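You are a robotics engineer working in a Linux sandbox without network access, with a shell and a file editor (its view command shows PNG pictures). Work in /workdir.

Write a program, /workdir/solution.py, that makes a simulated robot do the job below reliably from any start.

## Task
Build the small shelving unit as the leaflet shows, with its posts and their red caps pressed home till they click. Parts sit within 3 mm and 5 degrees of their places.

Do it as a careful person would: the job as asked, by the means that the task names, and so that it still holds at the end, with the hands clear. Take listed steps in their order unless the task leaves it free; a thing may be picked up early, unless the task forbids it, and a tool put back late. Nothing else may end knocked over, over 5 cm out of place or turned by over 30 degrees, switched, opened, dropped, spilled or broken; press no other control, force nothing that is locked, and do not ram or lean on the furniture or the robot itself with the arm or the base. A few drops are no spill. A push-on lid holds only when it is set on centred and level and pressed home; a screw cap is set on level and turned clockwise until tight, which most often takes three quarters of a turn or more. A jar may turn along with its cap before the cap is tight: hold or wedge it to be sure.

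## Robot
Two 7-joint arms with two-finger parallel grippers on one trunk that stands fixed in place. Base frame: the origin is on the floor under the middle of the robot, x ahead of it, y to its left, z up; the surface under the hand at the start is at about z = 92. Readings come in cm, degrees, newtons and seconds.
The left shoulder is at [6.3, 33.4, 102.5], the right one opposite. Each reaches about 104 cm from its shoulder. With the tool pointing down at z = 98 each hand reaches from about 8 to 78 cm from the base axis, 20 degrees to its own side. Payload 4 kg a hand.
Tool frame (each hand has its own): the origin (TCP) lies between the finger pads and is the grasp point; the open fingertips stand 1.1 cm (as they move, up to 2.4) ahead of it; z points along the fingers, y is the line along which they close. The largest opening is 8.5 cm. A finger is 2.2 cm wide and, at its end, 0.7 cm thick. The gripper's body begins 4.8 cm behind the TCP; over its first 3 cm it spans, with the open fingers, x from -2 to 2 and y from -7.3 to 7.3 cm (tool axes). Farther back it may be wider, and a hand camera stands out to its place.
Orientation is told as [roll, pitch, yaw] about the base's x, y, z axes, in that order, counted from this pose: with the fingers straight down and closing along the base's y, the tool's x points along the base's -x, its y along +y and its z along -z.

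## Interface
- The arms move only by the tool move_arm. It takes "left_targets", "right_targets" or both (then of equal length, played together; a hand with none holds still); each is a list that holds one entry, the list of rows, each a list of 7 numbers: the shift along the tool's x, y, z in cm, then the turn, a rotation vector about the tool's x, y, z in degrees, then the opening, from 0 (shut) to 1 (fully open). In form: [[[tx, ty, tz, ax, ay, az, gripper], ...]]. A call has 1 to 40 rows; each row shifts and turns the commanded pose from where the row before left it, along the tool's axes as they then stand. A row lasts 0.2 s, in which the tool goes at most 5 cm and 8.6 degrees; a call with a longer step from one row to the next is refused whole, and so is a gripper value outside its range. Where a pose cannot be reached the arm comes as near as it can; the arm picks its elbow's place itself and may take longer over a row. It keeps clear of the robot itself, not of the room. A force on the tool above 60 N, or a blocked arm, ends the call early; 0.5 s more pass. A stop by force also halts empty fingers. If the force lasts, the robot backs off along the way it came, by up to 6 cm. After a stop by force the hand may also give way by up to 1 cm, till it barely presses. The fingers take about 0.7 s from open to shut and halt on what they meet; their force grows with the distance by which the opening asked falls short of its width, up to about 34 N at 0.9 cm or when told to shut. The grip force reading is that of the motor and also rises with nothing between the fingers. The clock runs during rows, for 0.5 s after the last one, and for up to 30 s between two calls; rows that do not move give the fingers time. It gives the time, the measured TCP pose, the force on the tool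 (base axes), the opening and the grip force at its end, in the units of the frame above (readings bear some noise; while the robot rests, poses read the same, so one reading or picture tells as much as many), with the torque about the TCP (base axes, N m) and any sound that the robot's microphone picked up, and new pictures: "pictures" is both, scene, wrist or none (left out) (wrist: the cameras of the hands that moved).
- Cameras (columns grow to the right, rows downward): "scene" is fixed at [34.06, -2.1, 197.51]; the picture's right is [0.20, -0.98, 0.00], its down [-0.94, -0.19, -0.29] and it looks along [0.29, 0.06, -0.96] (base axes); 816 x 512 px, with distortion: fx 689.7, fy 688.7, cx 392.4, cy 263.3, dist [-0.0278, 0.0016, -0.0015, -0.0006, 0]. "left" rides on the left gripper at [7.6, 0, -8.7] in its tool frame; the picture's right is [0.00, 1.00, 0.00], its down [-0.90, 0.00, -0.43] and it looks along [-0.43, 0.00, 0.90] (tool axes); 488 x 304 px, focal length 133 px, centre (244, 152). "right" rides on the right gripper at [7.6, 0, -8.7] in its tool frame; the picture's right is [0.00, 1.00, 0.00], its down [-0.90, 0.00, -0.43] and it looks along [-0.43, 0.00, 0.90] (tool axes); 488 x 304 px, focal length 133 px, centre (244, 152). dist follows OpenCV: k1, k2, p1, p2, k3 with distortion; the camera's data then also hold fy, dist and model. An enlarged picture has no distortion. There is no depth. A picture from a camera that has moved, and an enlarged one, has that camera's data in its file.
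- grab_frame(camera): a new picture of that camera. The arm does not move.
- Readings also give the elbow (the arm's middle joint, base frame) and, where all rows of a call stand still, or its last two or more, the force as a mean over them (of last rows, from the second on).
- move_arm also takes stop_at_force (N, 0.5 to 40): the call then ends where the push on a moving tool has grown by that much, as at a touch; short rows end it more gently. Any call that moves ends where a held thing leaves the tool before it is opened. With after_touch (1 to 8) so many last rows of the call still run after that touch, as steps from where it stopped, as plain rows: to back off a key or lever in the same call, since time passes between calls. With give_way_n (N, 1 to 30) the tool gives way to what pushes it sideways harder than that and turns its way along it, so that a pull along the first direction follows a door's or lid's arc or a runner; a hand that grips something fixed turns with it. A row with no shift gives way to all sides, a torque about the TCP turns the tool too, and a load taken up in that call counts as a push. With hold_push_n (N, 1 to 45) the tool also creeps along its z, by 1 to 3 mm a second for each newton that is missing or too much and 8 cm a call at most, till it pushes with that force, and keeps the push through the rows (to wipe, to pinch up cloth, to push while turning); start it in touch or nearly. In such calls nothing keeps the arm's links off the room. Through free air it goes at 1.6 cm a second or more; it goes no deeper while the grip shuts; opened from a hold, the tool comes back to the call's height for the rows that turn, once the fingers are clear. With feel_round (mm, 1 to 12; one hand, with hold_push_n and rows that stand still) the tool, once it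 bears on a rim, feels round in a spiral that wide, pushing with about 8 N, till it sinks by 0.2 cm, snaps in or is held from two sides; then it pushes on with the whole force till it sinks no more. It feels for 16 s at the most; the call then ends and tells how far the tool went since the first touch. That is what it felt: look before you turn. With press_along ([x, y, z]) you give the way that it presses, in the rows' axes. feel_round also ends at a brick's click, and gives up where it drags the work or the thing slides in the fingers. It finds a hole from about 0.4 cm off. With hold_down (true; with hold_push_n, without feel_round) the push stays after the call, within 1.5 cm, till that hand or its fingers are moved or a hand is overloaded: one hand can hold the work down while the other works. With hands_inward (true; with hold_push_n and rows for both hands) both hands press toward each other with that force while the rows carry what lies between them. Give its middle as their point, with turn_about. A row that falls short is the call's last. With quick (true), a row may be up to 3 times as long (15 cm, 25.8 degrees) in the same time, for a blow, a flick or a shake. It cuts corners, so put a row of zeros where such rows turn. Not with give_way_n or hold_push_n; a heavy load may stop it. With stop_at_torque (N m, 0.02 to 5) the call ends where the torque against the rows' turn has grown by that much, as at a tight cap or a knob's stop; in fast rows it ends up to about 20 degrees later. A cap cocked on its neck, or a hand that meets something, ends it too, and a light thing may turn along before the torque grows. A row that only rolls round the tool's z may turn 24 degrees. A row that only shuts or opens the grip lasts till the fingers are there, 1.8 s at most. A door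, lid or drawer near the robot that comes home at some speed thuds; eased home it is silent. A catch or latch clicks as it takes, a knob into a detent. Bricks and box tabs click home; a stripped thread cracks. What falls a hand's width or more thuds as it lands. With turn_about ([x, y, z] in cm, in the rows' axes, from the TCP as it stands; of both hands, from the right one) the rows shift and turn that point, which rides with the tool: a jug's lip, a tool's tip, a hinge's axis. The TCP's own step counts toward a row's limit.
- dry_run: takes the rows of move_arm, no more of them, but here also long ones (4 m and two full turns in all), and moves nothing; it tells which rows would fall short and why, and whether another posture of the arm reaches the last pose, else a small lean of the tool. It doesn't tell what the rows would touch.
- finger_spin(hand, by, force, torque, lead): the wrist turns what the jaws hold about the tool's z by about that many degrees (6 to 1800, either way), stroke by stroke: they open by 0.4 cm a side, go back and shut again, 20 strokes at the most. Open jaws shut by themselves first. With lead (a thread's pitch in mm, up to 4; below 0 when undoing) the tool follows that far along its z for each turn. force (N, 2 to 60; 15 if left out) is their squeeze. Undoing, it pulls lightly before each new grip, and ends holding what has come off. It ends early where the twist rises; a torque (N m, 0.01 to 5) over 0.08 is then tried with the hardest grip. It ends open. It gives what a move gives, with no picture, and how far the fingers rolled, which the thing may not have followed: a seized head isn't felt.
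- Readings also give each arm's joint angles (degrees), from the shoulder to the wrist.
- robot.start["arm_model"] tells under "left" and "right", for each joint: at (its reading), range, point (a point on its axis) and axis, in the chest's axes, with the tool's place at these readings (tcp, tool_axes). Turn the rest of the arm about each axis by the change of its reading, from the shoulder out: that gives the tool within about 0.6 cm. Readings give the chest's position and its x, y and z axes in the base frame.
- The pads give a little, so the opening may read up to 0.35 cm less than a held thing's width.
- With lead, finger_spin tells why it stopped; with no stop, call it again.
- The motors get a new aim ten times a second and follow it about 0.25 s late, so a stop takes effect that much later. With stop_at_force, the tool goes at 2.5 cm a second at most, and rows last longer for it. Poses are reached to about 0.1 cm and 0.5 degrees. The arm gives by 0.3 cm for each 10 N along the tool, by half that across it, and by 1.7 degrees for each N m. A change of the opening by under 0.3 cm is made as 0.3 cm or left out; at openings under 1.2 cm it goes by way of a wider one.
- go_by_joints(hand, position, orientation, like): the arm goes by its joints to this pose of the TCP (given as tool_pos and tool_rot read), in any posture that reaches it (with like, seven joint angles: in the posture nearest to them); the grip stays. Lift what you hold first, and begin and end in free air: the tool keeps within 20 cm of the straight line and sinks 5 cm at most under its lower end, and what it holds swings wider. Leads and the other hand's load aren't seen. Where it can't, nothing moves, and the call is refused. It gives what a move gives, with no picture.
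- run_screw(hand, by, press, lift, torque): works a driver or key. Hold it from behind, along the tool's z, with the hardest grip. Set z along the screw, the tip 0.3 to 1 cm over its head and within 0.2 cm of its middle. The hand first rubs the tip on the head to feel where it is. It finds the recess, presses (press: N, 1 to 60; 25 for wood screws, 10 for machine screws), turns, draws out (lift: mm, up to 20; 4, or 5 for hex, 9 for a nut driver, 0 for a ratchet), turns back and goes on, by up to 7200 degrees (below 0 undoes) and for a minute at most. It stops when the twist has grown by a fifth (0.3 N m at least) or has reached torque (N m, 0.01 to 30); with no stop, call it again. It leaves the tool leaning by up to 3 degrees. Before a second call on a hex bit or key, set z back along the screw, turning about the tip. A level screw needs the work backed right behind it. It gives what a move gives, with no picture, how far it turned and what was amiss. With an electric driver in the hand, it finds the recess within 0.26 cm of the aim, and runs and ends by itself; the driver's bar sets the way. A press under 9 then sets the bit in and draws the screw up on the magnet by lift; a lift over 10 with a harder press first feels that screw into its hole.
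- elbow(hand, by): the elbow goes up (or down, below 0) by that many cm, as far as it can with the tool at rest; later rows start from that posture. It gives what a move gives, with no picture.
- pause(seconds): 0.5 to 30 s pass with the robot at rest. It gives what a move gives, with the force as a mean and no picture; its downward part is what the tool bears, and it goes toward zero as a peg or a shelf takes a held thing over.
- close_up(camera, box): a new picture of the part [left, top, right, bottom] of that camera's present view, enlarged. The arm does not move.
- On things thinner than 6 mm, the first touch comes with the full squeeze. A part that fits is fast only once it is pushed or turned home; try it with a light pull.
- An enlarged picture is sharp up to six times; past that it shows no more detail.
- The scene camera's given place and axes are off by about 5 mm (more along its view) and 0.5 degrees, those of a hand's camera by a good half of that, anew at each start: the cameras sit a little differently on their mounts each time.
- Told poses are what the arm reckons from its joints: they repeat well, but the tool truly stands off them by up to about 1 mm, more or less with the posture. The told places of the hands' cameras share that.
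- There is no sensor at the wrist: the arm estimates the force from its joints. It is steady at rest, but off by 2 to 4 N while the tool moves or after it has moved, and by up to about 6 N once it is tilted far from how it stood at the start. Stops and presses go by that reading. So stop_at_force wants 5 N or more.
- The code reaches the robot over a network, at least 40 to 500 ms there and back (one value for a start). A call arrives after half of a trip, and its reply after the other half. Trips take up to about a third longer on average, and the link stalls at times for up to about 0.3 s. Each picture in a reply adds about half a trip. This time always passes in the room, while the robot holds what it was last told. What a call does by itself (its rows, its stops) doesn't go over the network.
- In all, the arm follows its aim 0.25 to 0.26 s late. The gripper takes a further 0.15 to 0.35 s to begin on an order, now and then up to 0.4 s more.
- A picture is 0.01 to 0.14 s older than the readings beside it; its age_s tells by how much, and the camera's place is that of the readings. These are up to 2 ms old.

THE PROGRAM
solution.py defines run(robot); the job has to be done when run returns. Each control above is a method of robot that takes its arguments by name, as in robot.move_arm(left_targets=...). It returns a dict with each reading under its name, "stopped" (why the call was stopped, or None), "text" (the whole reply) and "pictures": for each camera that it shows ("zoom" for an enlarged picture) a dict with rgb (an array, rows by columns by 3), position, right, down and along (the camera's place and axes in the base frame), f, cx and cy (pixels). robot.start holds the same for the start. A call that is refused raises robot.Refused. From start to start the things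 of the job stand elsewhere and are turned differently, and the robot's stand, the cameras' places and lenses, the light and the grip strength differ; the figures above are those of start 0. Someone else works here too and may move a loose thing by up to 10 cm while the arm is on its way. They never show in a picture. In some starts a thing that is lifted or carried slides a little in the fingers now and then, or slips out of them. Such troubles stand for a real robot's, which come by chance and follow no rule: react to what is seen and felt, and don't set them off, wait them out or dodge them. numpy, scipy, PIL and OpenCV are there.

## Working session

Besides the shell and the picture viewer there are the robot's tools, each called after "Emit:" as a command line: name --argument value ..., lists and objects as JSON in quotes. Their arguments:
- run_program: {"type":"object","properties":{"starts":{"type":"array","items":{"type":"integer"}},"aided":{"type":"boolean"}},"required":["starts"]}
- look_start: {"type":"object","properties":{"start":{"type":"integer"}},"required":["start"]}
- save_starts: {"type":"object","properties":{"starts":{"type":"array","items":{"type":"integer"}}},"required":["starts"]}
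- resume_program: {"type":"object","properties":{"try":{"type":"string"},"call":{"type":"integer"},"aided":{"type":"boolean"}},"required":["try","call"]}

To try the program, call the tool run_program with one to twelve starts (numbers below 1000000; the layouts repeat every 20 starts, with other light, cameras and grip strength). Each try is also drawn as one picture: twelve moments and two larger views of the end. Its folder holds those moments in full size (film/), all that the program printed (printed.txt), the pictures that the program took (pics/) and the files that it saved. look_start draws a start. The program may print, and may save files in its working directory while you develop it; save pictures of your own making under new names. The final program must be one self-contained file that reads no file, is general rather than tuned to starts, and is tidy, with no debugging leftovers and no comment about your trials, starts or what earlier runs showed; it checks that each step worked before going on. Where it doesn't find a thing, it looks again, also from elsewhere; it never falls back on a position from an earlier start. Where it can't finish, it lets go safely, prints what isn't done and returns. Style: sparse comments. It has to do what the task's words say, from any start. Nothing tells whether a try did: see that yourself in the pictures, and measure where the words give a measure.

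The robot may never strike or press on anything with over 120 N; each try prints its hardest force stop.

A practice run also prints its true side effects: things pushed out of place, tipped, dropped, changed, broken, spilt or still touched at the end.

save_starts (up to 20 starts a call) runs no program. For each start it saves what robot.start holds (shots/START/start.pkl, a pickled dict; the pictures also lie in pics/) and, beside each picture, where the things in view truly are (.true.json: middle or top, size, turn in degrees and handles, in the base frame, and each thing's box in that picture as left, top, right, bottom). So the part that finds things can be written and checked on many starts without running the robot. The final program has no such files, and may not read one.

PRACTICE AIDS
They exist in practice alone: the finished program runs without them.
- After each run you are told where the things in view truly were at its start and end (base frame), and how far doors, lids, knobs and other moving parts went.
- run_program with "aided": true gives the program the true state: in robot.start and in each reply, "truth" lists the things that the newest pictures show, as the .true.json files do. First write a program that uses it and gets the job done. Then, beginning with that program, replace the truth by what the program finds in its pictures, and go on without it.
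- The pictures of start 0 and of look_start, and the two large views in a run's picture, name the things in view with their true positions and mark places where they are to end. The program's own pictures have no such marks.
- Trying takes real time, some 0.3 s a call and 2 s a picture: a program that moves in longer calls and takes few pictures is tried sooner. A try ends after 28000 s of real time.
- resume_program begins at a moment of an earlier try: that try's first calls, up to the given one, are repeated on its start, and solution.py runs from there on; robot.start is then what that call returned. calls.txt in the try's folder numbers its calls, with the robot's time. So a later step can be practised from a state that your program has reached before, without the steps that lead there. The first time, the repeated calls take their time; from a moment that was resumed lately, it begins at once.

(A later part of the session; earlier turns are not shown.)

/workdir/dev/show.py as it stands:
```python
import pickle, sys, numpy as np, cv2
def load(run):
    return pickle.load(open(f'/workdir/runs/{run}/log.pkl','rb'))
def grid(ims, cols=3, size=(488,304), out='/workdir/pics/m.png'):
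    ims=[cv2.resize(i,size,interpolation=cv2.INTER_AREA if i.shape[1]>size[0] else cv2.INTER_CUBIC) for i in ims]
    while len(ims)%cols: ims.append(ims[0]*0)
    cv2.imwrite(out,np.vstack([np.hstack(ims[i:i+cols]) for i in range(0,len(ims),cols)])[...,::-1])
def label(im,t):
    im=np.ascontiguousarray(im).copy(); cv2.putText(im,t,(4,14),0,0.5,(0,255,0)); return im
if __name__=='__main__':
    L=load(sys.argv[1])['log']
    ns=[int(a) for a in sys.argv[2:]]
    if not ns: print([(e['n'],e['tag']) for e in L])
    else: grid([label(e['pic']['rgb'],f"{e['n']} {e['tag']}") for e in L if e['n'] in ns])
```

```bash
cd /workdir; cat dev/e_build.py; cat dev/z_log.py; cat dev/mk.sh
```

```text
STEPS = (("post", 0.8), ("short spacer", 3.0), ("shelf", 7.5), ("long spacer", 9.7), ("shelf", 16.2), ("cap", 18.6))
SNAPPING = ("post", "cap")
POST_TOP = PLATE[2] + ROUND["post"][1]
HEADROOM, SEATED = 3.0, 0.45

# Places of the left hand (x, y, z, heading, tilt); those of the right hand are their mirror images.
PARK = (36, 46, 126, 0, 15)
FIRST_LOOKS = ((50, 32, 122, 0, 25), (64, 30, 122, -70, 25), (50, 8, 122, 0, 25))
FURTHER_LOOKS = ((36, 38, 122, 0, 20), (36, 14, 122, 0, 20), (58, 4, 126, -30, 10), (56, 44, 124, 10, 10))
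BASE_LOOKS = ((-10, 15), (-80, 35), (10, 50), (-70, 12))
STACK_LOOKS = ((-80, 35), (-10, 15), (10, 50))

# How far a held part may have shifted and turned along its own axes.
PLAY_IN_HAND = {"post": (0.15, 0.1, 1.0, 0.5, 2, 0), "short spacer": (0.3, 0.05, 0.5, 0, 2, 0),
                "long spacer": (0.3, 0.05, 0.5, 0, 2, 0), "cap": (0.3, 0.05, 0.3, 0, 0, 0),
                "shelf": (0.5, 0.15, 0.6, 2, 3, 1)}


@dataclass
class Hold:
    """A way to grip a part: the tool's pose in the part's frame, and openings of the fingers."""
    tool: np.ndarray
    width: float
    approach: float
    release: float


def holds(kind):
    """Ways to grip a part, the best first."""
    if kind == "shelf":
        return [Hold(pose([1.3 * side, -CORNERS[0, 1], 3.05], hand_rotation(90 - 90 * side, 15)), 2 * RAIL_RADIUS, 2.5, 2.5)
                for side in (1, -1)]
    radius, length = ROUND[kind]

    def across(angle, height, depth, spare):
        rotation = hand_rotation(0, angle)
        return Hold(pose(UP * height - rotation[:, 2] * depth, rotation), 2 * radius, 2 * radius + spare, 2 * radius + 1)

    angle, height, depth = {"post": (60, 9.5, 0.6), "short spacer": (60, 3.3, 0.6),
                            "long spacer": (55, 5.0, 0.6), "cap": (40, 1.92, 1.1)}[kind]
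    return [across(angle, height, depth, 2.0)]


def twins(part, either_end=True):
    """The poses in which the part would look the same."""
    if part.kind == "shelf":
        return [part.frame, part.frame @ pose(rotation=turn("z", 180))]
    frames = [part.frame]
    if either_end and part.kind != "cap":
        frames.append(part.frame @ pose(UP * part.height, turn("x", 180)))
    lowest = 0 if part.upright else np.degrees(np.arctan2(-part.frame[2, 1], -part.frame[2, 0]))
    return [frame @ pose(rotation=spin) for frame, sign in zip(frames, (1, -1)) for spin in yaws(sign * lowest, sign * lowest + 360, 10)]


def station(arm, x, y, z, heading, tilt):
    return pose([x, y * arm.outward, z], hand_rotation(heading * arm.outward, tilt))


def facing(point, heading, tilt, distance):
    """The tool pose from which the camera sees the point clear of the fingers."""
    rotation = hand_rotation(heading, tilt)
    return pose(point - rotation @ (unit(np.array([-0.2, 0, 1])) * distance + CAMERA[:3, 3]), rotation)


def pictures_of(arm, part, margin, masked=True):
    if part.kind == "post":
        ends = apply(part.frame, np.outer([0, 0.55, 1], UP * part.height))
        return [arm.look(half, margin + 0.6, masked) for half in (ends[:2], ends[1:])]
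    return [arm.look(part.points(), margin, masked)]


class Builder:
    def __init__(self, robot):
        self.arms = [Arm(robot, side) for side in ("left", "right")]
        self.scene = Scene()
        self.active = None

    def obstacles(self, arm, without=()):
        return self.scene.solids(without) + [solid for other in self.arms if other is not arm for solid in other.resting]

    def travel(self, arm, plans):
        for _ in range(4 if plans else 0):
            plan = arm.travel(plans, self.obstacles(arm))
            if plan:
                return plan
            arm.lift(5.0)
        raise Trouble(f"the {arm.side} arm finds no clear way")

    def reaches(self, arm, frame):
        """Goes to the pose if it is free and in reach."""
        solids = self.obstacles(arm)
        plans = arm.plans([[frame]], solids) if clearance(apply(frame, arm.outline()), solids) > 2 else []
        return bool(plans and self.travel(arm, plans))

    def park(self, arm):
        self.reaches(arm, station(arm, *PARK))
        arm.resting = arm.solids()

    def use(self, arm):
        """Only one arm is over the work at a time."""
        if self.active not in (None, arm):
            self.park(self.active)
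        self.active = arm

    def survey(self, stations):
        views = []
        for arm in sorted(self.arms, key=lambda arm: arm is not self.active):
            self.use(arm)
            views += [arm.view(PICTURE * (0.5, 0.335), 0.5, 35) for place in stations if self.reaches(arm, station(arm, *place))]
        return views

    def prepare(self):
        scene = self.scene
        for arm in self.arms:
            self.park(arm)
        views = self.survey(FIRST_LOOKS)
        if not (scene.find_base(views) and scene.find_kit(views)):
            views += self.survey(FURTHER_LOOKS)
            if scene.base is None and not scene.find_base(views):
                raise Trouble("the base can't be found")
            scene.find_kit(views)
        scene.add_stands()
        mouths, close = apply(scene.base.frame, CORNERS + UP * SOCKET_TOP), []
        for arm in sorted(self.arms, key=lambda arm: arm is not self.active):
            self.use(arm)
            close += [arm.look(mouths, 2.5) for heading, tilt in BASE_LOOKS
                      if self.reaches(arm, facing(mouths.mean(0), heading * arm.outward, tilt, 22))]
        base, marks = calibrate(scene.base, close + views, self.arms)
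        if marks < 16:
            raise Trouble("the sockets of the base can't be made out")
        scene.set_base(base, views)

    def shafts(self, part, hold, picking):
        """Free upright ways of the hand to the part, and their costs: each is in, out, and down to the grip."""
        own = [other for other in self.scene.parts if other is part or part.kind in ROUND and other.kind in ROUND
               and part.upright and np.linalg.norm((other.foot - part.foot)[:2]) < 0.6]
        others, all_but_part = self.scene.solids(own), self.scene.solids([part])
        pieces = hand_pieces(hold.approach if picking else hold.release)
        pads, body = np.vstack(pieces[:2]), np.vstack(pieces[2:])
        lifts = np.arange(0, 31, 1.5)[:, None, None] * UP
        carried = clearance(part.points() + lifts, all_but_part, HEADROOM)
        paths, costs = [], []
        for tool in np.array(twins(part)) @ hold.tool:
            if tool[2, 2] > 0.05 or abs(tool[2, 1]) > 0.2 or tool[0, 2] < -0.6:
                continue
            tight = clearance(apply(tool, pads) + lifts[:8] + UP * 0.3, others, 1.0).min()
            room = clearance(apply(tool, body) + lifts, others, HEADROOM)
            hand = apply(tool, np.vstack(pieces)[::2]) + lifts
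            clear = clearance(hand, all_but_part, 5.0)
            empty = np.flatnonzero((clear >= 5.0) & (clearance(hand, part.solids(), HEADROOM) >= HEADROOM))
            loaded = np.flatnonzero(np.minimum(clear, carried) >= HEADROOM)
            if tight < 0.25 or room.min() < 0.4 or not len(empty) or not len(loaded):
                continue
            tops = [1.5 * empty[0], 1.5 * loaded[0]][::1 if picking else -1]
            paths.append([shifted(tool, UP * height) for height in (*tops, *np.linspace(max(tops), 0, 5))])
            costs.append((HEADROOM - room.min()) ** 2 + 10 * max(0, 0.5 - tight))
        return paths, costs

    def plans(self, arm, shafts):
        paths, costs = shafts
        return arm.plans(paths, self.obstacles(arm), costs) if paths else []

    def choose(self, seat):
        """An arm, a loose part and a hold with which it can be both picked up and put into the seat."""
        parts = [part for part in self.scene.loose if part.kind == seat.kind]
        for part in sorted(parts, key=lambda part: (part.upright, np.linalg.norm(part.middle - seat.middle))):
            for hold in holds(seat.kind):
                picking = self.shafts(part, hold, True)
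                placing = self.shafts(seat, hold, False) if picking[0] else picking
                options = []
                for arm in self.arms:
                    both = self.plans(arm, picking)[:1] + self.plans(arm, placing)[:1]
                    if len(both) == 2:
                        across = max(0, -arm.outward * part.middle[1])
                        cost = both[0].cost + both[1].cost + 0.2 * across + 1.5 * (arm is not self.active)
                        options.append((cost, arm.side, arm))
                if options:
                    return min(options)[2], part, hold
        raise Astray(f"no {seat.kind} is in reach")

    def recheck(self, arm, part, frame, play):
        """Looks at a loose part; frame is the one of its twin poses that the hand is set for."""
        spread = (play, play, 0, 0, 0, 4 * play * (part.kind == "shelf"))
        seen, score = refine(Part(part.kind, frame), pictures_of(arm, part, 3 * play), spread)
        if score < SURE[part.kind]:
            self.scene.loose.remove(part)
            raise Astray(f"the {part.kind} is not where it was")
        shift = np.linalg.norm(seen.core() - Part(part.kind, frame).core(), axis=1).max()
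        part.frame = seen.frame
        return shift

    def grasp(self, arm, part, hold):
        """Closes the fingers on the part; returns the height at which it will be clear of everything."""
        arm.grip(hold.approach)
        for _ in range(3):
            plan = self.travel(arm, self.plans(arm, self.shafts(part, hold, True)))
            way_in, way_out = (frame[2, 3] - plan.path[-1][2, 3] for frame in plan.path[:2])
            if self.recheck(arm, part, plan.path[-1] @ np.linalg.inv(hold.tool), 0.5) > 0.8:
                continue
            arm.trim(shifted(part.frame @ hold.tool, UP * way_in))
            arm.lift(-way_in, 0.5, stop_at_force=10)
            if not arm.stopped and self.recheck(arm, part, part.frame, 0.3) < 0.6:
                arm.trim(part.frame @ hold.tool, 0.3)
                arm.grip(0)
                if -0.35 < arm.width - hold.width < 0.3:
                    self.scene.loose.remove(part)
                    arm.load = Part(part.kind, np.linalg.inv(hold.tool))
                    return way_out
                arm.grip(hold.approach)
            arm.lift(plan.path[0][2, 3] - arm.aim[2, 3])
        raise Astray(f"the {part.kind} can't be gripped")

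    def measure_load(self, arm):
        part = arm.held()
        seen, score = refine(part, pictures_of(arm, part, 1.5, part.kind == "shelf"), PLAY_IN_HAND[part.kind], stiffness=0.004)
        if score > SURE[part.kind]:
            arm.load = Part(part.kind, np.linalg.inv(arm.frame) @ seen.frame)

    def thread(self, arm, target, feel):
        """Lowers the held part into its socket or over its posts; tells whether it came to rest at the target."""
        mouth = self.scene.level + (SOCKET_TOP if arm.load.kind == "post" else POST_TOP) - target[2, 3]

        def above(height):
            return shifted(target @ np.linalg.inv(arm.load.frame), UP * height)

        def height():
            return arm.held().foot[2] - target[2, 3]

        self.measure_load(arm)
        arm.trim(above(mouth + 1.5), 1.5)
        arm.trim(above(mouth + 1.0))
        arm.lift(-mouth - 2.2, 0.5, stop_at_force=10)
        note("down", arm.load.kind, round(height(), 2), arm.stopped is not None)
        if feel and height() > mouth - 0.7:
            arm.push_down(12, feel_round=6)
        for _ in range(4):
            before = height()
            if SEATED < before < mouth - 0.7:
                arm.push_down(12, give_way_n=4)
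            if before - height() < 0.3:
                break
        if height() > SEATED:
            self.measure_load(arm)
        if -0.9 < height() < SEATED:
            return True
        arm.lift(mouth + HEADROOM - height(), 1.0)
        return False

    def press_home(self, arm, clicks):
        for force in (20, 28, 36):
            if arm.clicks == clicks:
                arm.push_down(force)
        if arm.clicks == clicks:
            raise Trouble(f"the {arm.load.kind} doesn't click")

    def let_go(self, arm, hold, height):
        arm.load = None
        arm.grip(hold.release)
        arm.lift(height - arm.aim[2, 3])

    def place(self, arm, seat, hold):
        for attempt in range(5):
            if attempt % 2 == 0:
                self.use(arm)
                plan = self.travel(arm, self.plans(arm, self.shafts(self.seated(seat), hold, False)))
            clicks = arm.clicks
            if self.thread(arm, plan.path[-1] @ np.linalg.inv(hold.tool), attempt > 0):
                if seat.kind in SNAPPING:
                    self.press_home(arm, clicks)
                return self.let_go(arm, hold, plan.path[1][2, 3])
            if attempt % 2:
                self.find_stack(next(other for other in self.arms if other is not arm))
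        raise Trouble(f"the {seat.kind} won't go into its place")

    def seated(self, seat):
        return Part(seat.kind, self.scene.base.frame @ seat.frame)

    def find_stack(self, arm):
        """Measures anew where the base stands; returns the pictures."""
        self.use(arm)
        middle, points = self.scene.base.foot + UP * 10, self.stack_points()
        views = [arm.look(points, 2.0) for heading, tilt in STACK_LOOKS
                 if self.reaches(arm, facing(middle, heading * arm.outward, tilt, 30))]
        seen, shift, score = self.scene.sight_stack(views, 1.0)
        if score < SURE["stack"]:
            raise Trouble("the base can't be found")
        self.scene.move_stack(seen)
        return views

    def stack_points(self):
        return np.vstack([part.core() for part in [self.scene.base] + self.scene.built])

    def inspect(self, arm, part):
        """Checks that the part that was just let go is in its place and that the base has stayed put."""
        scene = self.scene
        scene.built.append(part)
        seen, shift, score = scene.sight_stack([arm.look(self.stack_points(), 2.0)], 0.3)
        there = rate(part.kind, pictures_of(arm, part, 1.5), part.frame[None], 0.15)[0]
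        note("inspect", part.kind, "shift %.2f score %.2f there %.2f" % (shift, score, there))

    def fit(self, seat):
        for _ in range(6):
            try:
                arm, part, hold = self.choose(self.seated(seat))
                self.use(arm)
                arm.lift(self.grasp(arm, part, hold))
                self.place(arm, seat, hold)
                return self.inspect(arm, self.seated(seat))
            except Astray as news:
                print(f"Looking round again: {news}.")
                self.back_off()
                self.scene.take_stock(self.survey(FIRST_LOOKS), self.seated(seat))
        raise Trouble(f"no {seat.kind} could be brought to its place")

    def back_off(self):
        arm = self.active
        arm.grip(max(arm.width, 3.0))
        for _ in range(10):
            if clearance(apply(arm.frame, arm.outline()), self.scene.solids()) > HEADROOM:
                break
            arm.lift(3.0)

    def seats(self):
        base = self.scene.base.frame
        corners = sorted(CORNERS, key=lambda corner: -apply(base, corner) @ (3, 1, 0))
        return [Part(kind, pose(corner + UP * level))
                for kind, level in STEPS for corner in ([np.zeros(3)] if kind == "shelf" else corners)]

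    def build(self):
        self.prepare()
        for seat in self.seats():
            self.fit(seat)

    def finish(self):
        if self.active:
            self.park(self.active)


def run(robot):
    builder = Builder(robot)
    try:
        builder.build()
        print("The shelving unit is built.")
    except (Trouble, robot.Refused) as trouble:
        print(f"Not done: {trouble}.")
    builder.finish()


import pickle as _pickle, time as _time
_out = open('moves.txt', 'w'); _print = print
def note(*a):
    _print(*a, file=_out, flush=True)
def print(*a):
    note(*a); _print(*a)
class _Logger:
    def __init__(self, robot):
        self._r = robot; self.start = robot.start; self.Refused = robot.Refused; self.log = []; self.n = 0; self.tag=''; self.last=robot.start
    def __getattr__(self, name):
        f = getattr(self._r, name)
        def call(**kw):
            self.n += 1
            try:
                o = f(**kw)
            except self._r.Refused as e:
                note('  #%d REFUSED' % self.n, name, str(e)[:200]); raise
            if 'time' in o: self.last = {k: v for k, v in o.items() if k not in ('pictures', 'text')}
            if name in ('move_arm', 'go_by_joints', 'pause'):
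                s = kw.get('hand') or ('left' if 'left_targets' in kw else 'right')
                extra = [l[:60].replace('stopped in row','STOP').replace(' hand): the','') for l in o['text'].split('\n') if not l.startswith(('left_', 'right_', 'chest', 'time', 'left joints', 'right joints'))]
                opts = {k: v for k, v in kw.items() if k in ('stop_at_force', 'hold_push_n', 'give_way_n', 'feel_round')}
                note('  #%d %.0fs %s %s' % (self.n, o['time'], name[:2], s[0]), o[s + '_tool_pos'], o[s + '_tool_rot'], 'F', o[s + '_contact_force'], 'w', o[s + '_grip_width'], o[s + '_gripper_force'],
                      'q', np.round(o[s + '_joint angles']).astype(int).tolist(), ('dq %.0f' % np.abs(np.array(kw['like']) - o[s + '_joint angles']).max()) if 'like' in kw else '', opts or '', extra or '')
            for cam, p in (o.get('pictures') or {}).items():
                if o.get('truth') and _B: _cmp(o['truth'])
                self.log.append(dict(n=self.n, tag=self.tag, camera=kw.get('camera', cam), pic=p, state=self.last, truth=o.get('truth')))
            return o
        return call
_B = []; _truth = []
_NAMES = {"post": "steel post", "cap": "post cap", "shelf": "basket shelf", "short spacer": "short spacer", "long spacer": "long spacer"}
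def _cmp(t): _truth[:] = t
def _err(part):
    T = [t for t in _truth if t['name'] == _NAMES[part.kind]]
    if not T: return ''
    t = min(T, key=lambda t: np.linalg.norm(t['centre'] - part.middle))
    return 'ERR %s tilt %s/%.0f' % ((part.middle - t['centre']).round(2), t['tilt'], angle_between(part.axis, UP))
_init = Builder.__init__
def _i(self, robot): _init(self, robot); _B.append(self)
Builder.__init__ = _i
_refine = refine
def refine(part, views, spread, *a, **k):
    seen, score = _refine(part, views, spread, *a, **k)
    if not a and part.kind in _NAMES: note('refine', part.kind, 'in hand' if _B[0].active.load is not None else '', seen.middle.round(2), 'moved', (seen.middle - part.middle).round(2), 'turned %.1f score %.2f' % (angle_between(seen.axis, part.axis), score), _err(seen))
    return seen, score
_stock = Scene.take_stock
def _s(self, views, seat):
    r = _B[0].arms[0].robot; o = r.grab_frame(camera='scene')
    print('TRUTH', [(t['centre'], t['tilt'], t['yaw']) for t in o.get('truth') or [] if t['name'] == _NAMES[seat.kind]])
    out = _stock(self, views, seat)
    print('FOUND', [(p.middle.round(1).tolist(), round(angle_between(p.axis, UP))) for p in self.loose if p.kind == seat.kind]); return out
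Scene.take_stock = _s
_fit = Builder.fit
def _f(self, seat): note('=== FIT', seat.kind, seat.foot.round(2)); self.arms[0].robot.tag = seat.kind; _fit(self, seat)
Builder.fit = _f
_run = run
def run(robot):
    r = _Logger(robot); t = _time.process_time()
    try:
        _run(r)
    finally:
        print('cpu', round(_time.process_time() - t), 'pictures', len(r.log), 'calls', r.n)
        _pickle.dump(dict(start=robot.start, log=r.log, mounts={a.side: a.mount for a in _B[0].arms}, base=_B[0].scene.base.frame), open('log.pkl', 'wb'))
#!/bin/sh
# usage: mk.sh [extra dev parts...]
cd /workdir/dev && cat a_geom.py b_motion.py c_vision.py d_scene.py e_build.py "$@" > ../solution.py
```

```bash
cd /workdir; grep -n "FIT\|slip\|Look\|TRUTH\|FOUND\|Not done" runs/014_start39/moves.txt | tail -30; tail -70 runs/014_start39/moves.txt | cut -c1-260
```

```text
94:=== FIT post [-9.   5.   0.8]
118:=== FIT short spacer [ 9. -5.  3.]
147:=== FIT short spacer [-9. -5.  3.]
171:=== FIT short spacer [9. 5. 3.]
196:=== FIT short spacer [-9.  5.  3.]
219:=== FIT shelf [0.  0.  7.5]
247:=== FIT long spacer [ 9.  -5.   9.7]
276:=== FIT long spacer [-9.  -5.   9.7]
302:=== FIT long spacer [9.  5.  9.7]
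327:=== FIT long spacer [-9.   5.   9.7]
349:=== FIT shelf [ 0.   0.  16.2]
375:=== FIT cap [ 9.  -5.  18.6]
403:=== FIT cap [-9.  -5.  18.6]
429:=== FIT cap [ 9.   5.  18.6]
442:Looking round again: the cap slipped from the fingers.
451:TRUTH [([66.9, 17.0, 112.7], 0, -60.0), ([67.0, -1.0, 112.7], 0, -120.0)]
452:FOUND [([53.0, -29.5, 94.1], 0), ([57.4, -15.3, 94.1], 0)]
484:Looking round again: the cap can't be gripped.
493:TRUTH [([66.9, 17.0, 112.7], 0, -60.0), ([67.0, -1.0, 112.7], 0, -120.0)]
494:FOUND [([53.0, -29.5, 94.1], 0), ([57.5, -15.3, 94.1], 0)]
526:Looking round again: the cap can't be gripped.
535:TRUTH [([66.9, 17.0, 112.7], 0, -60.0), ([67.0, -1.0, 112.7], 0, -120.0)]
536:FOUND [([53.0, -29.5, 94.1], 0), ([57.4, -15.4, 94.1], 0)]
568:Looking round again: the cap can't be gripped.
577:TRUTH [([66.9, 17.0, 112.7], 0, -60.0), ([67.0, -1.0, 112.7], 0, -120.0)]
578:FOUND [([53.0, -29.5, 94.1], 0), ([57.5, -15.6, 94.1], 0)]
610:Looking round again: the cap can't be gripped.
619:TRUTH [([66.9, 17.0, 112.7], 0, -60.0), ([67.0, -1.0, 112.7], 0, -120.0)]
620:FOUND [([53.0, -29.5, 94.1], 0), ([56.9, -15.7, 94.1], 0)]
711:Not done: the cap doesn't click.
  #679 1463s go r [56.35, 16.73, 118.96] [-0.2, 40.0, -160.2] F [-4.2, -0.4, 0.0] w 1.79 35.9 q [52, 32, -2, 50, 24, 65, -38] dq 0  
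refine cap in hand [ 56.65  16.82 117.04] moved [-0.37 -0.16 -0.06] turned 0.0 score 0.44 ERR [-10.25  -0.18   4.34] tilt 0/0
  #681 1465s mo r [56.63, 16.93, 117.35] [0.1, 40.0, -159.6] F [-2.1, 2.2, 1.5] w 1.79 35.6 q [52, 32, -2, 52, 25, 63, -38]   
  #682 1466s mo r [56.62, 16.91, 116.83] [0.2, 40.0, -159.6] F [-3.1, 0.1, 0.5] w 1.79 36.0 q [52, 32, -2, 54, 25, 62, -39]   
  #683 1468s mo r [56.67, 16.94, 115.66] [0.3, 40.3, -159.5] F [-2.4, 0.2, 0.7] w 1.79 35.9 q [53, 32, -1, 56, 26, 59, -40]  {'stop_at_force': 10} ['STOP 6 (right force on the tool changed']
down cap 1.08 True
refine cap in hand [ 56.98  17.01 113.74] moved [-0.   -0.01  0.01] turned 0.0 score 0.47 ERR [-9.92  0.01  1.04] tilt 0/0
  #685 1470s mo r [56.65, 16.88, 118.76] [0.2, 40.0, -159.9] F [-3.1, 2.0, -0.2] w 1.79 36.6 q [53, 32, -2, 49, 24, 65, -38]   
refine cap in hand [ 56.97  16.97 116.64] moved [ 0.03  0.02 -0.21] turned 0.0 score 0.41 ERR [-9.93 -0.03  3.94] tilt 0/0
  #687 1472s mo r [56.63, 16.93, 117.52] [0.1, 40.1, -160.0] F [-0.7, -0.1, -0.3] w 1.79 35.9 q [53, 32, -2, 52, 25, 63, -39]   
  #688 1473s mo r [56.62, 16.84, 116.87] [-0.1, 39.9, -159.8] F [-1.9, 0.6, -1.2] w 1.79 36.1 q [52, 32, -2, 54, 25, 62, -39]   
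  #689 1475s mo r [56.6, 16.92, 115.65] [-0.6, 40.2, -160.1] F [-2.3, -0.8, 3.7] w 1.79 36.1 q [52, 32, -1, 57, 25, 59, -40]  {'stop_at_force': 10} ['STOP 6 (right force on the tool changed']
down cap 0.87 True
  #690 1492s mo r [55.77, 17.32, 115.58] [-0.3, 40.5, -163.7] F [-5.2, -1.7, 10.2] w 1.79 35.2 q [56, 32, 1, 56, 27, 61, -45]  {'hold_push_n': 12, 'feel_round': 6} ['the right tool went since the first touch: [-0.85, 0.41, -0.']
refine cap in hand [ 56.09  17.39 113.56] moved [-0.03 -0.02  0.1 ] turned 0.0 score 0.45 ERR [-10.81   0.39   0.86] tilt 0/1
  #692 1494s mo r [55.86, 17.33, 118.15] [-0.4, 40.0, -163.8] F [-2.9, 1.1, 0.3] w 1.79 36.3 q [55, 33, 0, 49, 26, 66, -42]   
  #693 1496s go r [49.23, -3.8, 120.81] [7.1, 28.6, -170.3] F [-1.5, 1.9, 1.2] w 1.79 36.0 q [48, 14, 2, 68, 22, 80, -39] dq 2  
  #694 1499s go r [42.54, -24.94, 123.44] [5.5, 18.6, -176.8] F [-3.3, 0.8, -0.3] w 1.79 35.7 q [22, -2, 0, 77, 11, 89, -18] dq 7  
  #695 1502s go r [36.03, -46.0, 126.02] [0.1, 14.9, 180.0] F [-0.7, 1.0, -1.1] w 1.79 35.6 q [-20, -5, 9, 74, -6, 98, 27] dq 7  
  #696 1506s go l [59.7, 21.06, 119.14] [0.1, 35.1, 100.1] F [-1.8, -2.5, -1.1] w 2.88 0.1 q [-6, 28, 1, 53, -36, 96, 82] dq 4  
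  #698 1512s go l [55.08, 9.2, 122.74] [-0.1, 15.1, 170.0] F [-3.0, -1.1, -1.1] w 2.88 0.1 q [26, 25, -5, 42, 8, 98, -19] dq 1  
  #700 1518s go l [45.21, 5.04, 115.14] [-0.1, 50.1, -170.0] F [-0.7, 0.1, 1.7] w 2.88 0.1 q [53, 8, -12, 99, 55, 69, -94] dq 0  
  #702 1525s go l [42.16, 18.74, 118.8] [-17.2, 30.1, -169.4] F [-1.4, -1.6, 1.1] w 2.88 0.1 q [36, 5, -14, 85, 36, 91, -64] dq 0  
  #703 1528s go l [39.09, 32.37, 122.4] [-11.2, 13.0, -169.5] F [-2.1, -1.3, -1.0] w 2.88 0.1 q [18, -3, 2, 79, 16, 97, -25] dq 11  
  #704 1531s go l [35.96, 46.02, 125.99] [-0.2, 14.8, 179.9] F [-0.3, -2.6, 0.4] w 2.88 0.0 q [-20, -5, 9, 74, -6, 98, 28] dq 7  
  #705 1535s go r [42.84, -25.1, 123.7] [0.9, 23.5, -159.1] F [-0.6, 0.2, -0.8] w 1.79 35.8 q [8, -7, 0, 82, -4, 81, 12] dq 2  
  #706 1537s go r [49.67, -4.2, 121.38] [0.8, 31.4, -139.4] F [-2.8, 1.5, -1.3] w 1.79 35.2 q [34, 7, 4, 77, -6, 65, 11] dq 2  
  #707 1540s go r [56.56, 16.56, 118.99] [0.1, 39.9, -121.1] F [-1.1, 0.0, 0.4] w 1.79 36.0 q [43, 29, 8, 54, -20, 60, 26] dq 0  
refine cap in hand [ 56.69  16.88 117.3 ] moved [-0.06  0.08  0.34] turned 0.0 score 0.47 ERR [-10.21  -0.12   4.6 ] tilt 0/0
  #709 1542s mo r [56.76, 16.94, 117.11] [0.1, 39.9, -121.1] F [-2.7, 0.1, 0.3] w 1.79 36.3 q [43, 30, 7, 57, -20, 57, 27]   
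  #710 1544s mo r [56.79, 16.98, 116.5] [-0.3, 40.3, -121.4] F [-2.5, 1.5, 0.5] w 1.79 35.9 q [42, 29, 7, 59, -21, 55, 28]   
  #711 1546s mo r [56.77, 16.98, 115.65] [0.0, 40.4, -121.2] F [-3.3, -0.8, 1.4] w 1.79 36.1 q [42, 29, 6, 61, -21, 53, 28]  {'stop_at_force': 10} ['STOP 5 (right force on the tool changed']
down cap 1.31 True
  #712 1560s mo r [57.17, 15.75, 115.56] [-0.3, 41.2, -123.3] F [-1.0, 3.0, 6.2] w 1.79 35.9 q [41, 28, 6, 64, -20, 51, 27]  {'hold_push_n': 12, 'feel_round': 6} ['the right tool went since the first touch: [0.39, -1.22, -0.']
refine cap in hand [ 57.3   16.13 114.25] moved [-0.03  0.03  0.37] turned 0.0 score 0.49 ERR [-9.5  -0.97  1.55] tilt 0/1
  #714 1562s mo r [57.1, 15.64, 117.3] [0.0, 40.2, -123.1] F [-2.6, 1.5, -0.6] w 1.79 35.9 q [42, 28, 6, 59, -19, 55, 25]   
refine cap in hand [ 57.21  16.   115.96] moved [-0.01  0.   -0.03] turned 0.0 score 0.48 ERR [-9.59 -1.1   3.26] tilt 0/0
  #716 1564s mo r [56.88, 16.89, 116.75] [-0.5, 39.9, -121.5] F [-1.6, 0.3, 1.6] w 1.79 35.9 q [41, 30, 5, 58, -20, 56, 26]   
  #717 1565s mo r [56.75, 16.9, 116.2] [0.1, 40.3, -121.2] F [-2.1, -1.1, 0.3] w 1.79 36.0 q [42, 29, 5, 60, -19, 54, 27]   
  #718 1567s mo r [56.74, 16.87, 115.58] [-0.1, 40.6, -121.3] F [-3.1, -0.9, 0.7] w 1.79 36.2 q [41, 29, 4, 62, -20, 52, 28]  {'stop_at_force': 10} ['STOP 5 (right force on the tool changed']
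down cap 1.59 True
  #719 1580s mo r [56.77, 15.72, 115.5] [0.7, 40.9, -122.8] F [0.8, 0.9, 6.8] w 1.79 35.6 q [41, 27, 4, 64, -18, 50, 26]  {'hold_push_n': 12, 'feel_round': 6} ['the right tool went since the first touch: [0.05, -1.12, -0.']
refine cap in hand [ 56.94  16.13 114.32] moved [0.04 0.04 0.16] turned 0.0 score 0.50 ERR [-9.86 -0.97  1.62] tilt 0/1
  #721 1582s mo r [56.59, 15.71, 117.28] [0.1, 40.1, -122.8] F [-3.1, 0.0, 0.3] w 1.79 36.1 q [41, 28, 4, 60, -18, 55, 25]   
  #722 1584s go r [49.7, -4.89, 120.13] [0.7, 31.9, -140.6] F [-3.8, 1.3, 1.3] w 1.79 36.0 q [32, 6, 2, 80, -5, 62, 10] dq 0  
  #723 1586s go r [42.84, -25.48, 123.01] [0.6, 23.4, -159.7] F [-4.0, 2.7, 1.1] w 1.79 36.2 q [5, -7, -2, 84, -5, 80, 13] dq 1  
  #724 1589s go r [36.03, -46.0, 125.99] [0.2, 14.9, -180.0] F [-2.2, -0.3, -0.9] w 1.79 35.8 q [-25, -5, 5, 74, -7, 98, 28] dq 2  
  #725 1593s go l [59.42, 21.22, 119.1] [0.4, 34.8, 100.3] F [-1.4, -1.6, -0.7] w 2.88 0.1 q [-5, 28, 4, 53, -37, 96, 83] dq 2  
  #727 1599s go l [54.82, 9.34, 122.76] [0.2, 15.1, 169.9] F [-1.8, -1.7, -1.2] w 2.88 0.1 q [27, 24, -3, 43, 6, 98, -18] dq 3  
  #729 1604s go l [45.03, 5.18, 115.17] [-0.5, 50.0, -170.2] F [-0.6, -0.8, -0.3] w 2.88 0.0 q [54, 8, -11, 99, 54, 69, -94] dq 2  
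  #731 1612s go l [41.99, 18.83, 118.77] [-17.1, 30.0, -169.6] F [-2.2, -1.4, 1.2] w 2.88 0.0 q [38, 5, -11, 85, 35, 91, -64] dq 2  
  #732 1615s go l [39.05, 32.42, 122.38] [-11.1, 12.7, -169.8] F [-2.4, -0.4, -1.4] w 2.88 0.1 q [6, -2, -8, 79, 15, 97, -23] dq 1  
  #733 1619s go l [36.02, 46.02, 126.04] [0.1, 14.8, -179.8] F [-2.4, -2.6, -0.6] w 2.88 0.1 q [-25, -5, 5, 73, -7, 99, 28] dq 1  
  #734 1622s go r [42.82, -25.14, 123.6] [2.2, 22.7, -158.8] F [-1.1, 0.1, 0.8] w 1.79 35.8 q [2, -6, -6, 82, -3, 82, 12] dq 2  
  #735 1625s go r [49.6, -4.29, 121.41] [2.0, 31.0, -138.6] F [-1.5, 1.9, -0.1] w 1.79 35.5 q [28, 7, -4, 76, -3, 66, 9] dq 2  
  #736 1627s go r [56.41, 16.65, 119.07] [0.1, 40.0, -120.5] F [-2.0, -0.2, 0.4] w 1.79 35.8 q [37, 29, -4, 54, -12, 59, 22] dq 1  
refine cap in hand [ 56.5   16.93 117.85] moved [-0.04 -0.12 -0.03] turned 0.0 score 0.48 ERR [-10.3   -0.17   5.15] tilt 0/0
  #738 1630s mo r [56.58, 16.93, 116.5] [0.1, 40.0, -120.6] F [-2.5, 0.7, 0.0] w 1.79 36.1 q [36, 30, -5, 58, -12, 54, 23]   
  #739 1631s mo r [56.75, 16.96, 116.07] [0.1, 40.0, -120.6] F [-2.5, -0.4, 1.4] w 1.79 36.0 q [36, 30, -5, 59, -12, 54, 24]   
  #740 1632s mo r [56.72, 16.96, 115.58] [0.2, 40.3, -120.6] F [-3.1, -0.6, 2.1] w 1.79 36.3 q [36, 30, -5, 60, -12, 52, 24]  {'stop_at_force': 10} ['STOP 5 (right force on the tool changed']
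down cap 1.71 True
  #741 1646s mo r [57.04, 18.36, 114.04] [0.4, 42.2, -121.3] F [-0.6, 0.0, 1.7] w 1.79 35.7 q [37, 30, -6, 64, -12, 46, 23]  {'hold_push_n': 12, 'feel_round': 6} ['the right tool went since the first touch: [0.29, 1.41, -1.5', 'STOP 5 (right hand): it sank and
  #742 1648s mo r [57.04, 18.46, 113.93] [1.1, 43.6, -120.8] F [-0.1, 1.5, 16.9] w 1.79 35.8 q [36, 30, -6, 66, -12, 43, 24]  {'hold_push_n': 20} 
  #743 1650s mo r [57.24, 18.64, 112.51] [1.7, 43.7, -120.3] F [2.6, 5.9, 18.1] w 1.79 35.6 q [36, 30, -7, 68, -12, 41, 24]  {'hold_push_n': 28} 
  #744 1652s mo r [57.28, 18.69, 112.46] [2.7, 44.9, -119.4] F [-1.4, 2.9, 2.3] w 1.79 35.7 q [36, 30, -7, 70, -12, 38, 25]  {'hold_push_n': 36} ['stops so far: 1', 'STOP 5 (right arm was blocked (hand on ']
Not done: the cap doesn't click.
  #745 1654s go r [48.92, -0.98, 119.44] [3.4, 37.2, -135.2] F [-15.4, 20.3, 28.0] w 1.79 35.8 q [30, 5, -5, 86, -2, 52, 9] dq 2  ['stops so far: 1']
  #746 1656s go r [43.09, -24.38, 121.49] [2.5, 24.7, -157.9] F [-1.7, 2.1, 0.5] w 1.79 35.4 q [6, -8, -5, 88, -3, 75, 12] dq 3  ['heard: thud', 'stops so far: 1']
  #747 1658s go r [35.99, -46.07, 126.05] [0.0, 15.1, 179.9] F [-0.3, -0.5, 0.4] w 1.79 35.4 q [-22, -5, 8, 74, -7, 98, 28] dq 5  ['stops so far: 1']
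cpu 237 pictures 190 calls 747
```

```bash
cd /workdir; cat dev/tv.py; cat /tmp/t14.py; ls runs/014_start39 runs/014_start39/film; grep -h "^inspect" runs/014_*/moves.txt | awk '{k=$2; if ($2=="short"||$2=="long") {print $2,$5,$7,$9} else print $2,$4,$6,$8}' | sort | awk '{a[$1]=a[$1]" "$2"/"$3"/"$4} END {for (k in a) print k, a[k]}'
```

```text
"""offline helpers: exec the modules and wrap logged pictures"""
import sys, pickle, time
sys.path.insert(0,'/workdir/dev')
for f in ('a_geom','b_motion','c_vision','d_scene','e_build'): exec(compile(open(f'/workdir/dev/{f}.py').read(),f,'exec'))
from show import load, grid, label
np.set_printoptions(precision=2,suppress=True,linewidth=200)
class FA:
    def __init__(s,side): s.side=side; s.mount=np.zeros(6)
def mkview(e,arms,masked=True,dist=None):
    a=arms[e['camera']]; st=e['state']; sd=a.side
    a.frame=pose(st[sd+'_tool_pos'],turn('xyz',st[sd+'_tool_rot'])@DOWN_TOOL); a.width=st[sd+'_grip_width']
    v=View(e['pic'],a,dist or {'survey':35,'calib':22,'lost':35,'top':30,'hover':15,'at':12,'near':12}.get(e['tag'].split()[-1],20),masked); v.tool=a.frame; v.e=e; return v
def draw(v,parts,scale=1,gamma=0.7,mask=True):
    im=(255*(v.rgb/255)**gamma).astype(np.uint8)
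    if mask: im[v.hidden>0]=im[v.hidden>0]*0.7+np.array([60,0,60])
    im=cv2.resize(im,None,fx=scale,fy=scale,interpolation=cv2.INTER_CUBIC)
    for p in parts:
        eye=apply(np.linalg.inv(p.frame),v.frame[:3,3])[None]
        for f,l in outline(p.kind,eye):
            for s in l[0]:
                q=(v.project(apply(p.frame,s))+0.5)*scale-0.5
                if np.abs(q).max()<5000: cv2.polylines(im,[(q*16).astype(np.int32)],False,(0,255,0) if f!='dark' else (255,0,255),1,cv2.LINE_AA,4)
    return im
note=print
exec(open('/workdir/dev/tv.py').read())
NAMES={"post":"steel post","cap":"post cap","shelf":"basket shelf","short spacer":"short spacer","long spacer":"long spacer"}
cases=[]
for run in ('013_start22','013_start27'):
    L=load(run)['log']; arms={s:FA(s) for s in('left','right')}; M,B=pickle.load(open(f'/tmp/cal_{run}.pkl','rb'))
    for s in arms: arms[s].mount=M[s]
    for e in L:
        k=e['tag']
        if k in('short spacer','long spacer','cap') and e['state'][e['camera']+'_grip_width']<2.1 and e['n']<(290 if '22' in run else 999): cases.append((k,e,arms))
_o=outline
def mk(var):
    def o(kind,eye):
        r,l=ROUND[kind]; out=_o(kind,eye)
        if var>=1 and kind!='cap': out=out+[('any',flanks(eye,r,0,l*0.5,1)),('any',ends(eye,r,l))]
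        if var>=2 and kind!='cap': out=out+[('any',rim(eye,r,l))]
        return out
    return o
for var,masked,tilt,stiff in ((0,False,4,0.002),(1,False,4,0.002),(1,True,4,0.002),(2,False,4,0.002),(2,True,4,0.002),(2,False,2.5,0.005)):
    outline=mk(var); res={}
    for k,e,arms in cases:
        v=mkview(e,arms,masked,12); p=Part(k,v.tool@np.linalg.inv(holds(k)[0].tool))
        sp=list(PLAY_IN_HAND[k]); sp[4]=tilt*(k!='cap')
        s,sc=refine(p,[v],sp,stiffness=stiff)
        t=min([t for t in e['truth'] if t['name']==NAMES[k]],key=lambda t:np.linalg.norm(t['centre']-s.middle))
        d=(s.foot-(np.array(t['centre'])-UP*s.height/2))@p.frame[:3,:3]
        if np.linalg.norm(d)<3: res.setdefault(k,[]).append([*d,np.degrees((s.axis@p.frame[:3,:3])[0]),sc])
    print(var,masked,tilt,stiff)
    for k,r in res.items(): r=np.array(r); print('   ',k[:5],len(r),'mean',r.mean(0),'max',np.abs(r).max(0)[:4],'min sc %.2f'%r[:,4].min())
runs/014_start39:
calls.txt
film
film.png
log.pkl
moves.txt
pics
printed.txt
solution.py

runs/014_start39/film:
00_0s.png
01_47s.png
02_137s.png
03_204s.png
04_283s.png
05_443s.png
06_622s.png
07_949s.png
08_1096s.png
09_1226s.png
10_1412s.png
11_1658s.png
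shelf  0.02/0.22/0.48 0.05/0.27/0.47 0.05/0.28/0.48 0.07/0.23/0.49 0.08/0.23/0.43 0.09/0.26/0.46 0.10/0.25/0.46 0.11/0.24/0.48 0.15/0.29/0.46 0.16/0.28/0.45 0.20/0.23/0.47 0.28/0.30/0.42
cap  0.07/0.42/0.65 0.08/0.40/0.65 0.11/0.35/0.65 0.11/0.37/0.66 0.11/0.39/0.64 0.11/0.39/0.65 0.12/0.43/0.66 0.12/0.45/0.66 0.14/0.34/0.63 0.15/0.35/0.66 0.15/0.42/0.65 0.16/0.40/0.64 0.17/0.34/0.64 0.17/0.38/0.65 0.17/0.42/0.64 0.17/0.43/0.66 0.18/0.42/0.65 0.19/0.37/0.62 0.22/0.38/0.63 0.23/0.41/0.65 0.56/0.31/0.67 0.96/0.28/0.66
short  0.03/0.36/0.28 0.03/0.37/0.36 0.03/0.45/0.40 0.05/0.41/0.36 0.07/0.39/0.29 0.07/0.42/0.28 0.09/0.37/0.30 0.09/0.37/0.31 0.09/0.38/0.31 0.09/0.38/0.32 0.09/0.41/0.32 0.09/0.42/0.39 0.09/0.43/0.40 0.09/0.43/0.41 0.10/0.36/0.16 0.10/0.39/0.36 0.10/0.42/0.37 0.10/0.45/0.39 0.12/0.43/0.38 0.13/0.47/0.33 0.14/0.39/0.30 0.16/0.42/0.31 0.18/0.42/0.37 0.23/0.37/0.22
long  0.04/0.38/0.38 0.04/0.39/0.35 0.04/0.39/0.36 0.05/0.35/0.36 0.06/0.35/0.37 0.08/0.34/0.36 0.08/0.35/0.35 0.08/0.37/0.35 0.09/0.36/0.37 0.11/0.35/0.36 0.13/0.33/0.39 0.13/0.36/0.35 0.14/0.36/0.35 0.15/0.36/0.36 0.19/0.37/0.36 0.21/0.32/0.40 0.21/0.37/0.35 0.22/0.39/0.34 0.23/0.37/0.36 0.23/0.39/0.37 0.25/0.32/0.40 0.28/0.33/0.34 0.29/0.34/0.39 0.33/0.37/0.39
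post  0.04/0.40/0.52 0.05/0.34/0.41 0.05/0.40/0.47 0.05/0.42/0.41 0.06/0.39/0.40 0.06/0.40/0.50 0.07/0.37/0.43 0.08/0.36/0.46 0.08/0.44/0.43 0.08/0.46/0.40 0.10/0.39/0.44 0.10/0.40/0.51 0.10/0.41/0.41 0.10/0.43/0.42 0.11/0.41/0.43 0.11/0.42/0.43 0.11/0.42/0.47 0.12/0.41/0.39 0.12/0.44/0.43 0.13/0.40/0.43 0.14/0.38/0.40 0.14/0.40/0.48 0.14/0.40/0.50 0.14/0.41/0.40 0.14/0.41/0.44 0.15/0.40/0.48 0.15/0.41/0.42 0.19/0.42/0.39 0.20/0.40/0.40 0.21/0.44/0.42 0.21/0.45/0.44 0.22/0.38/0.41 0.34/0.37/0.40 0.35/0.42/0.42 0.40/0.41/0.45 0.52/0.43/0.45
```

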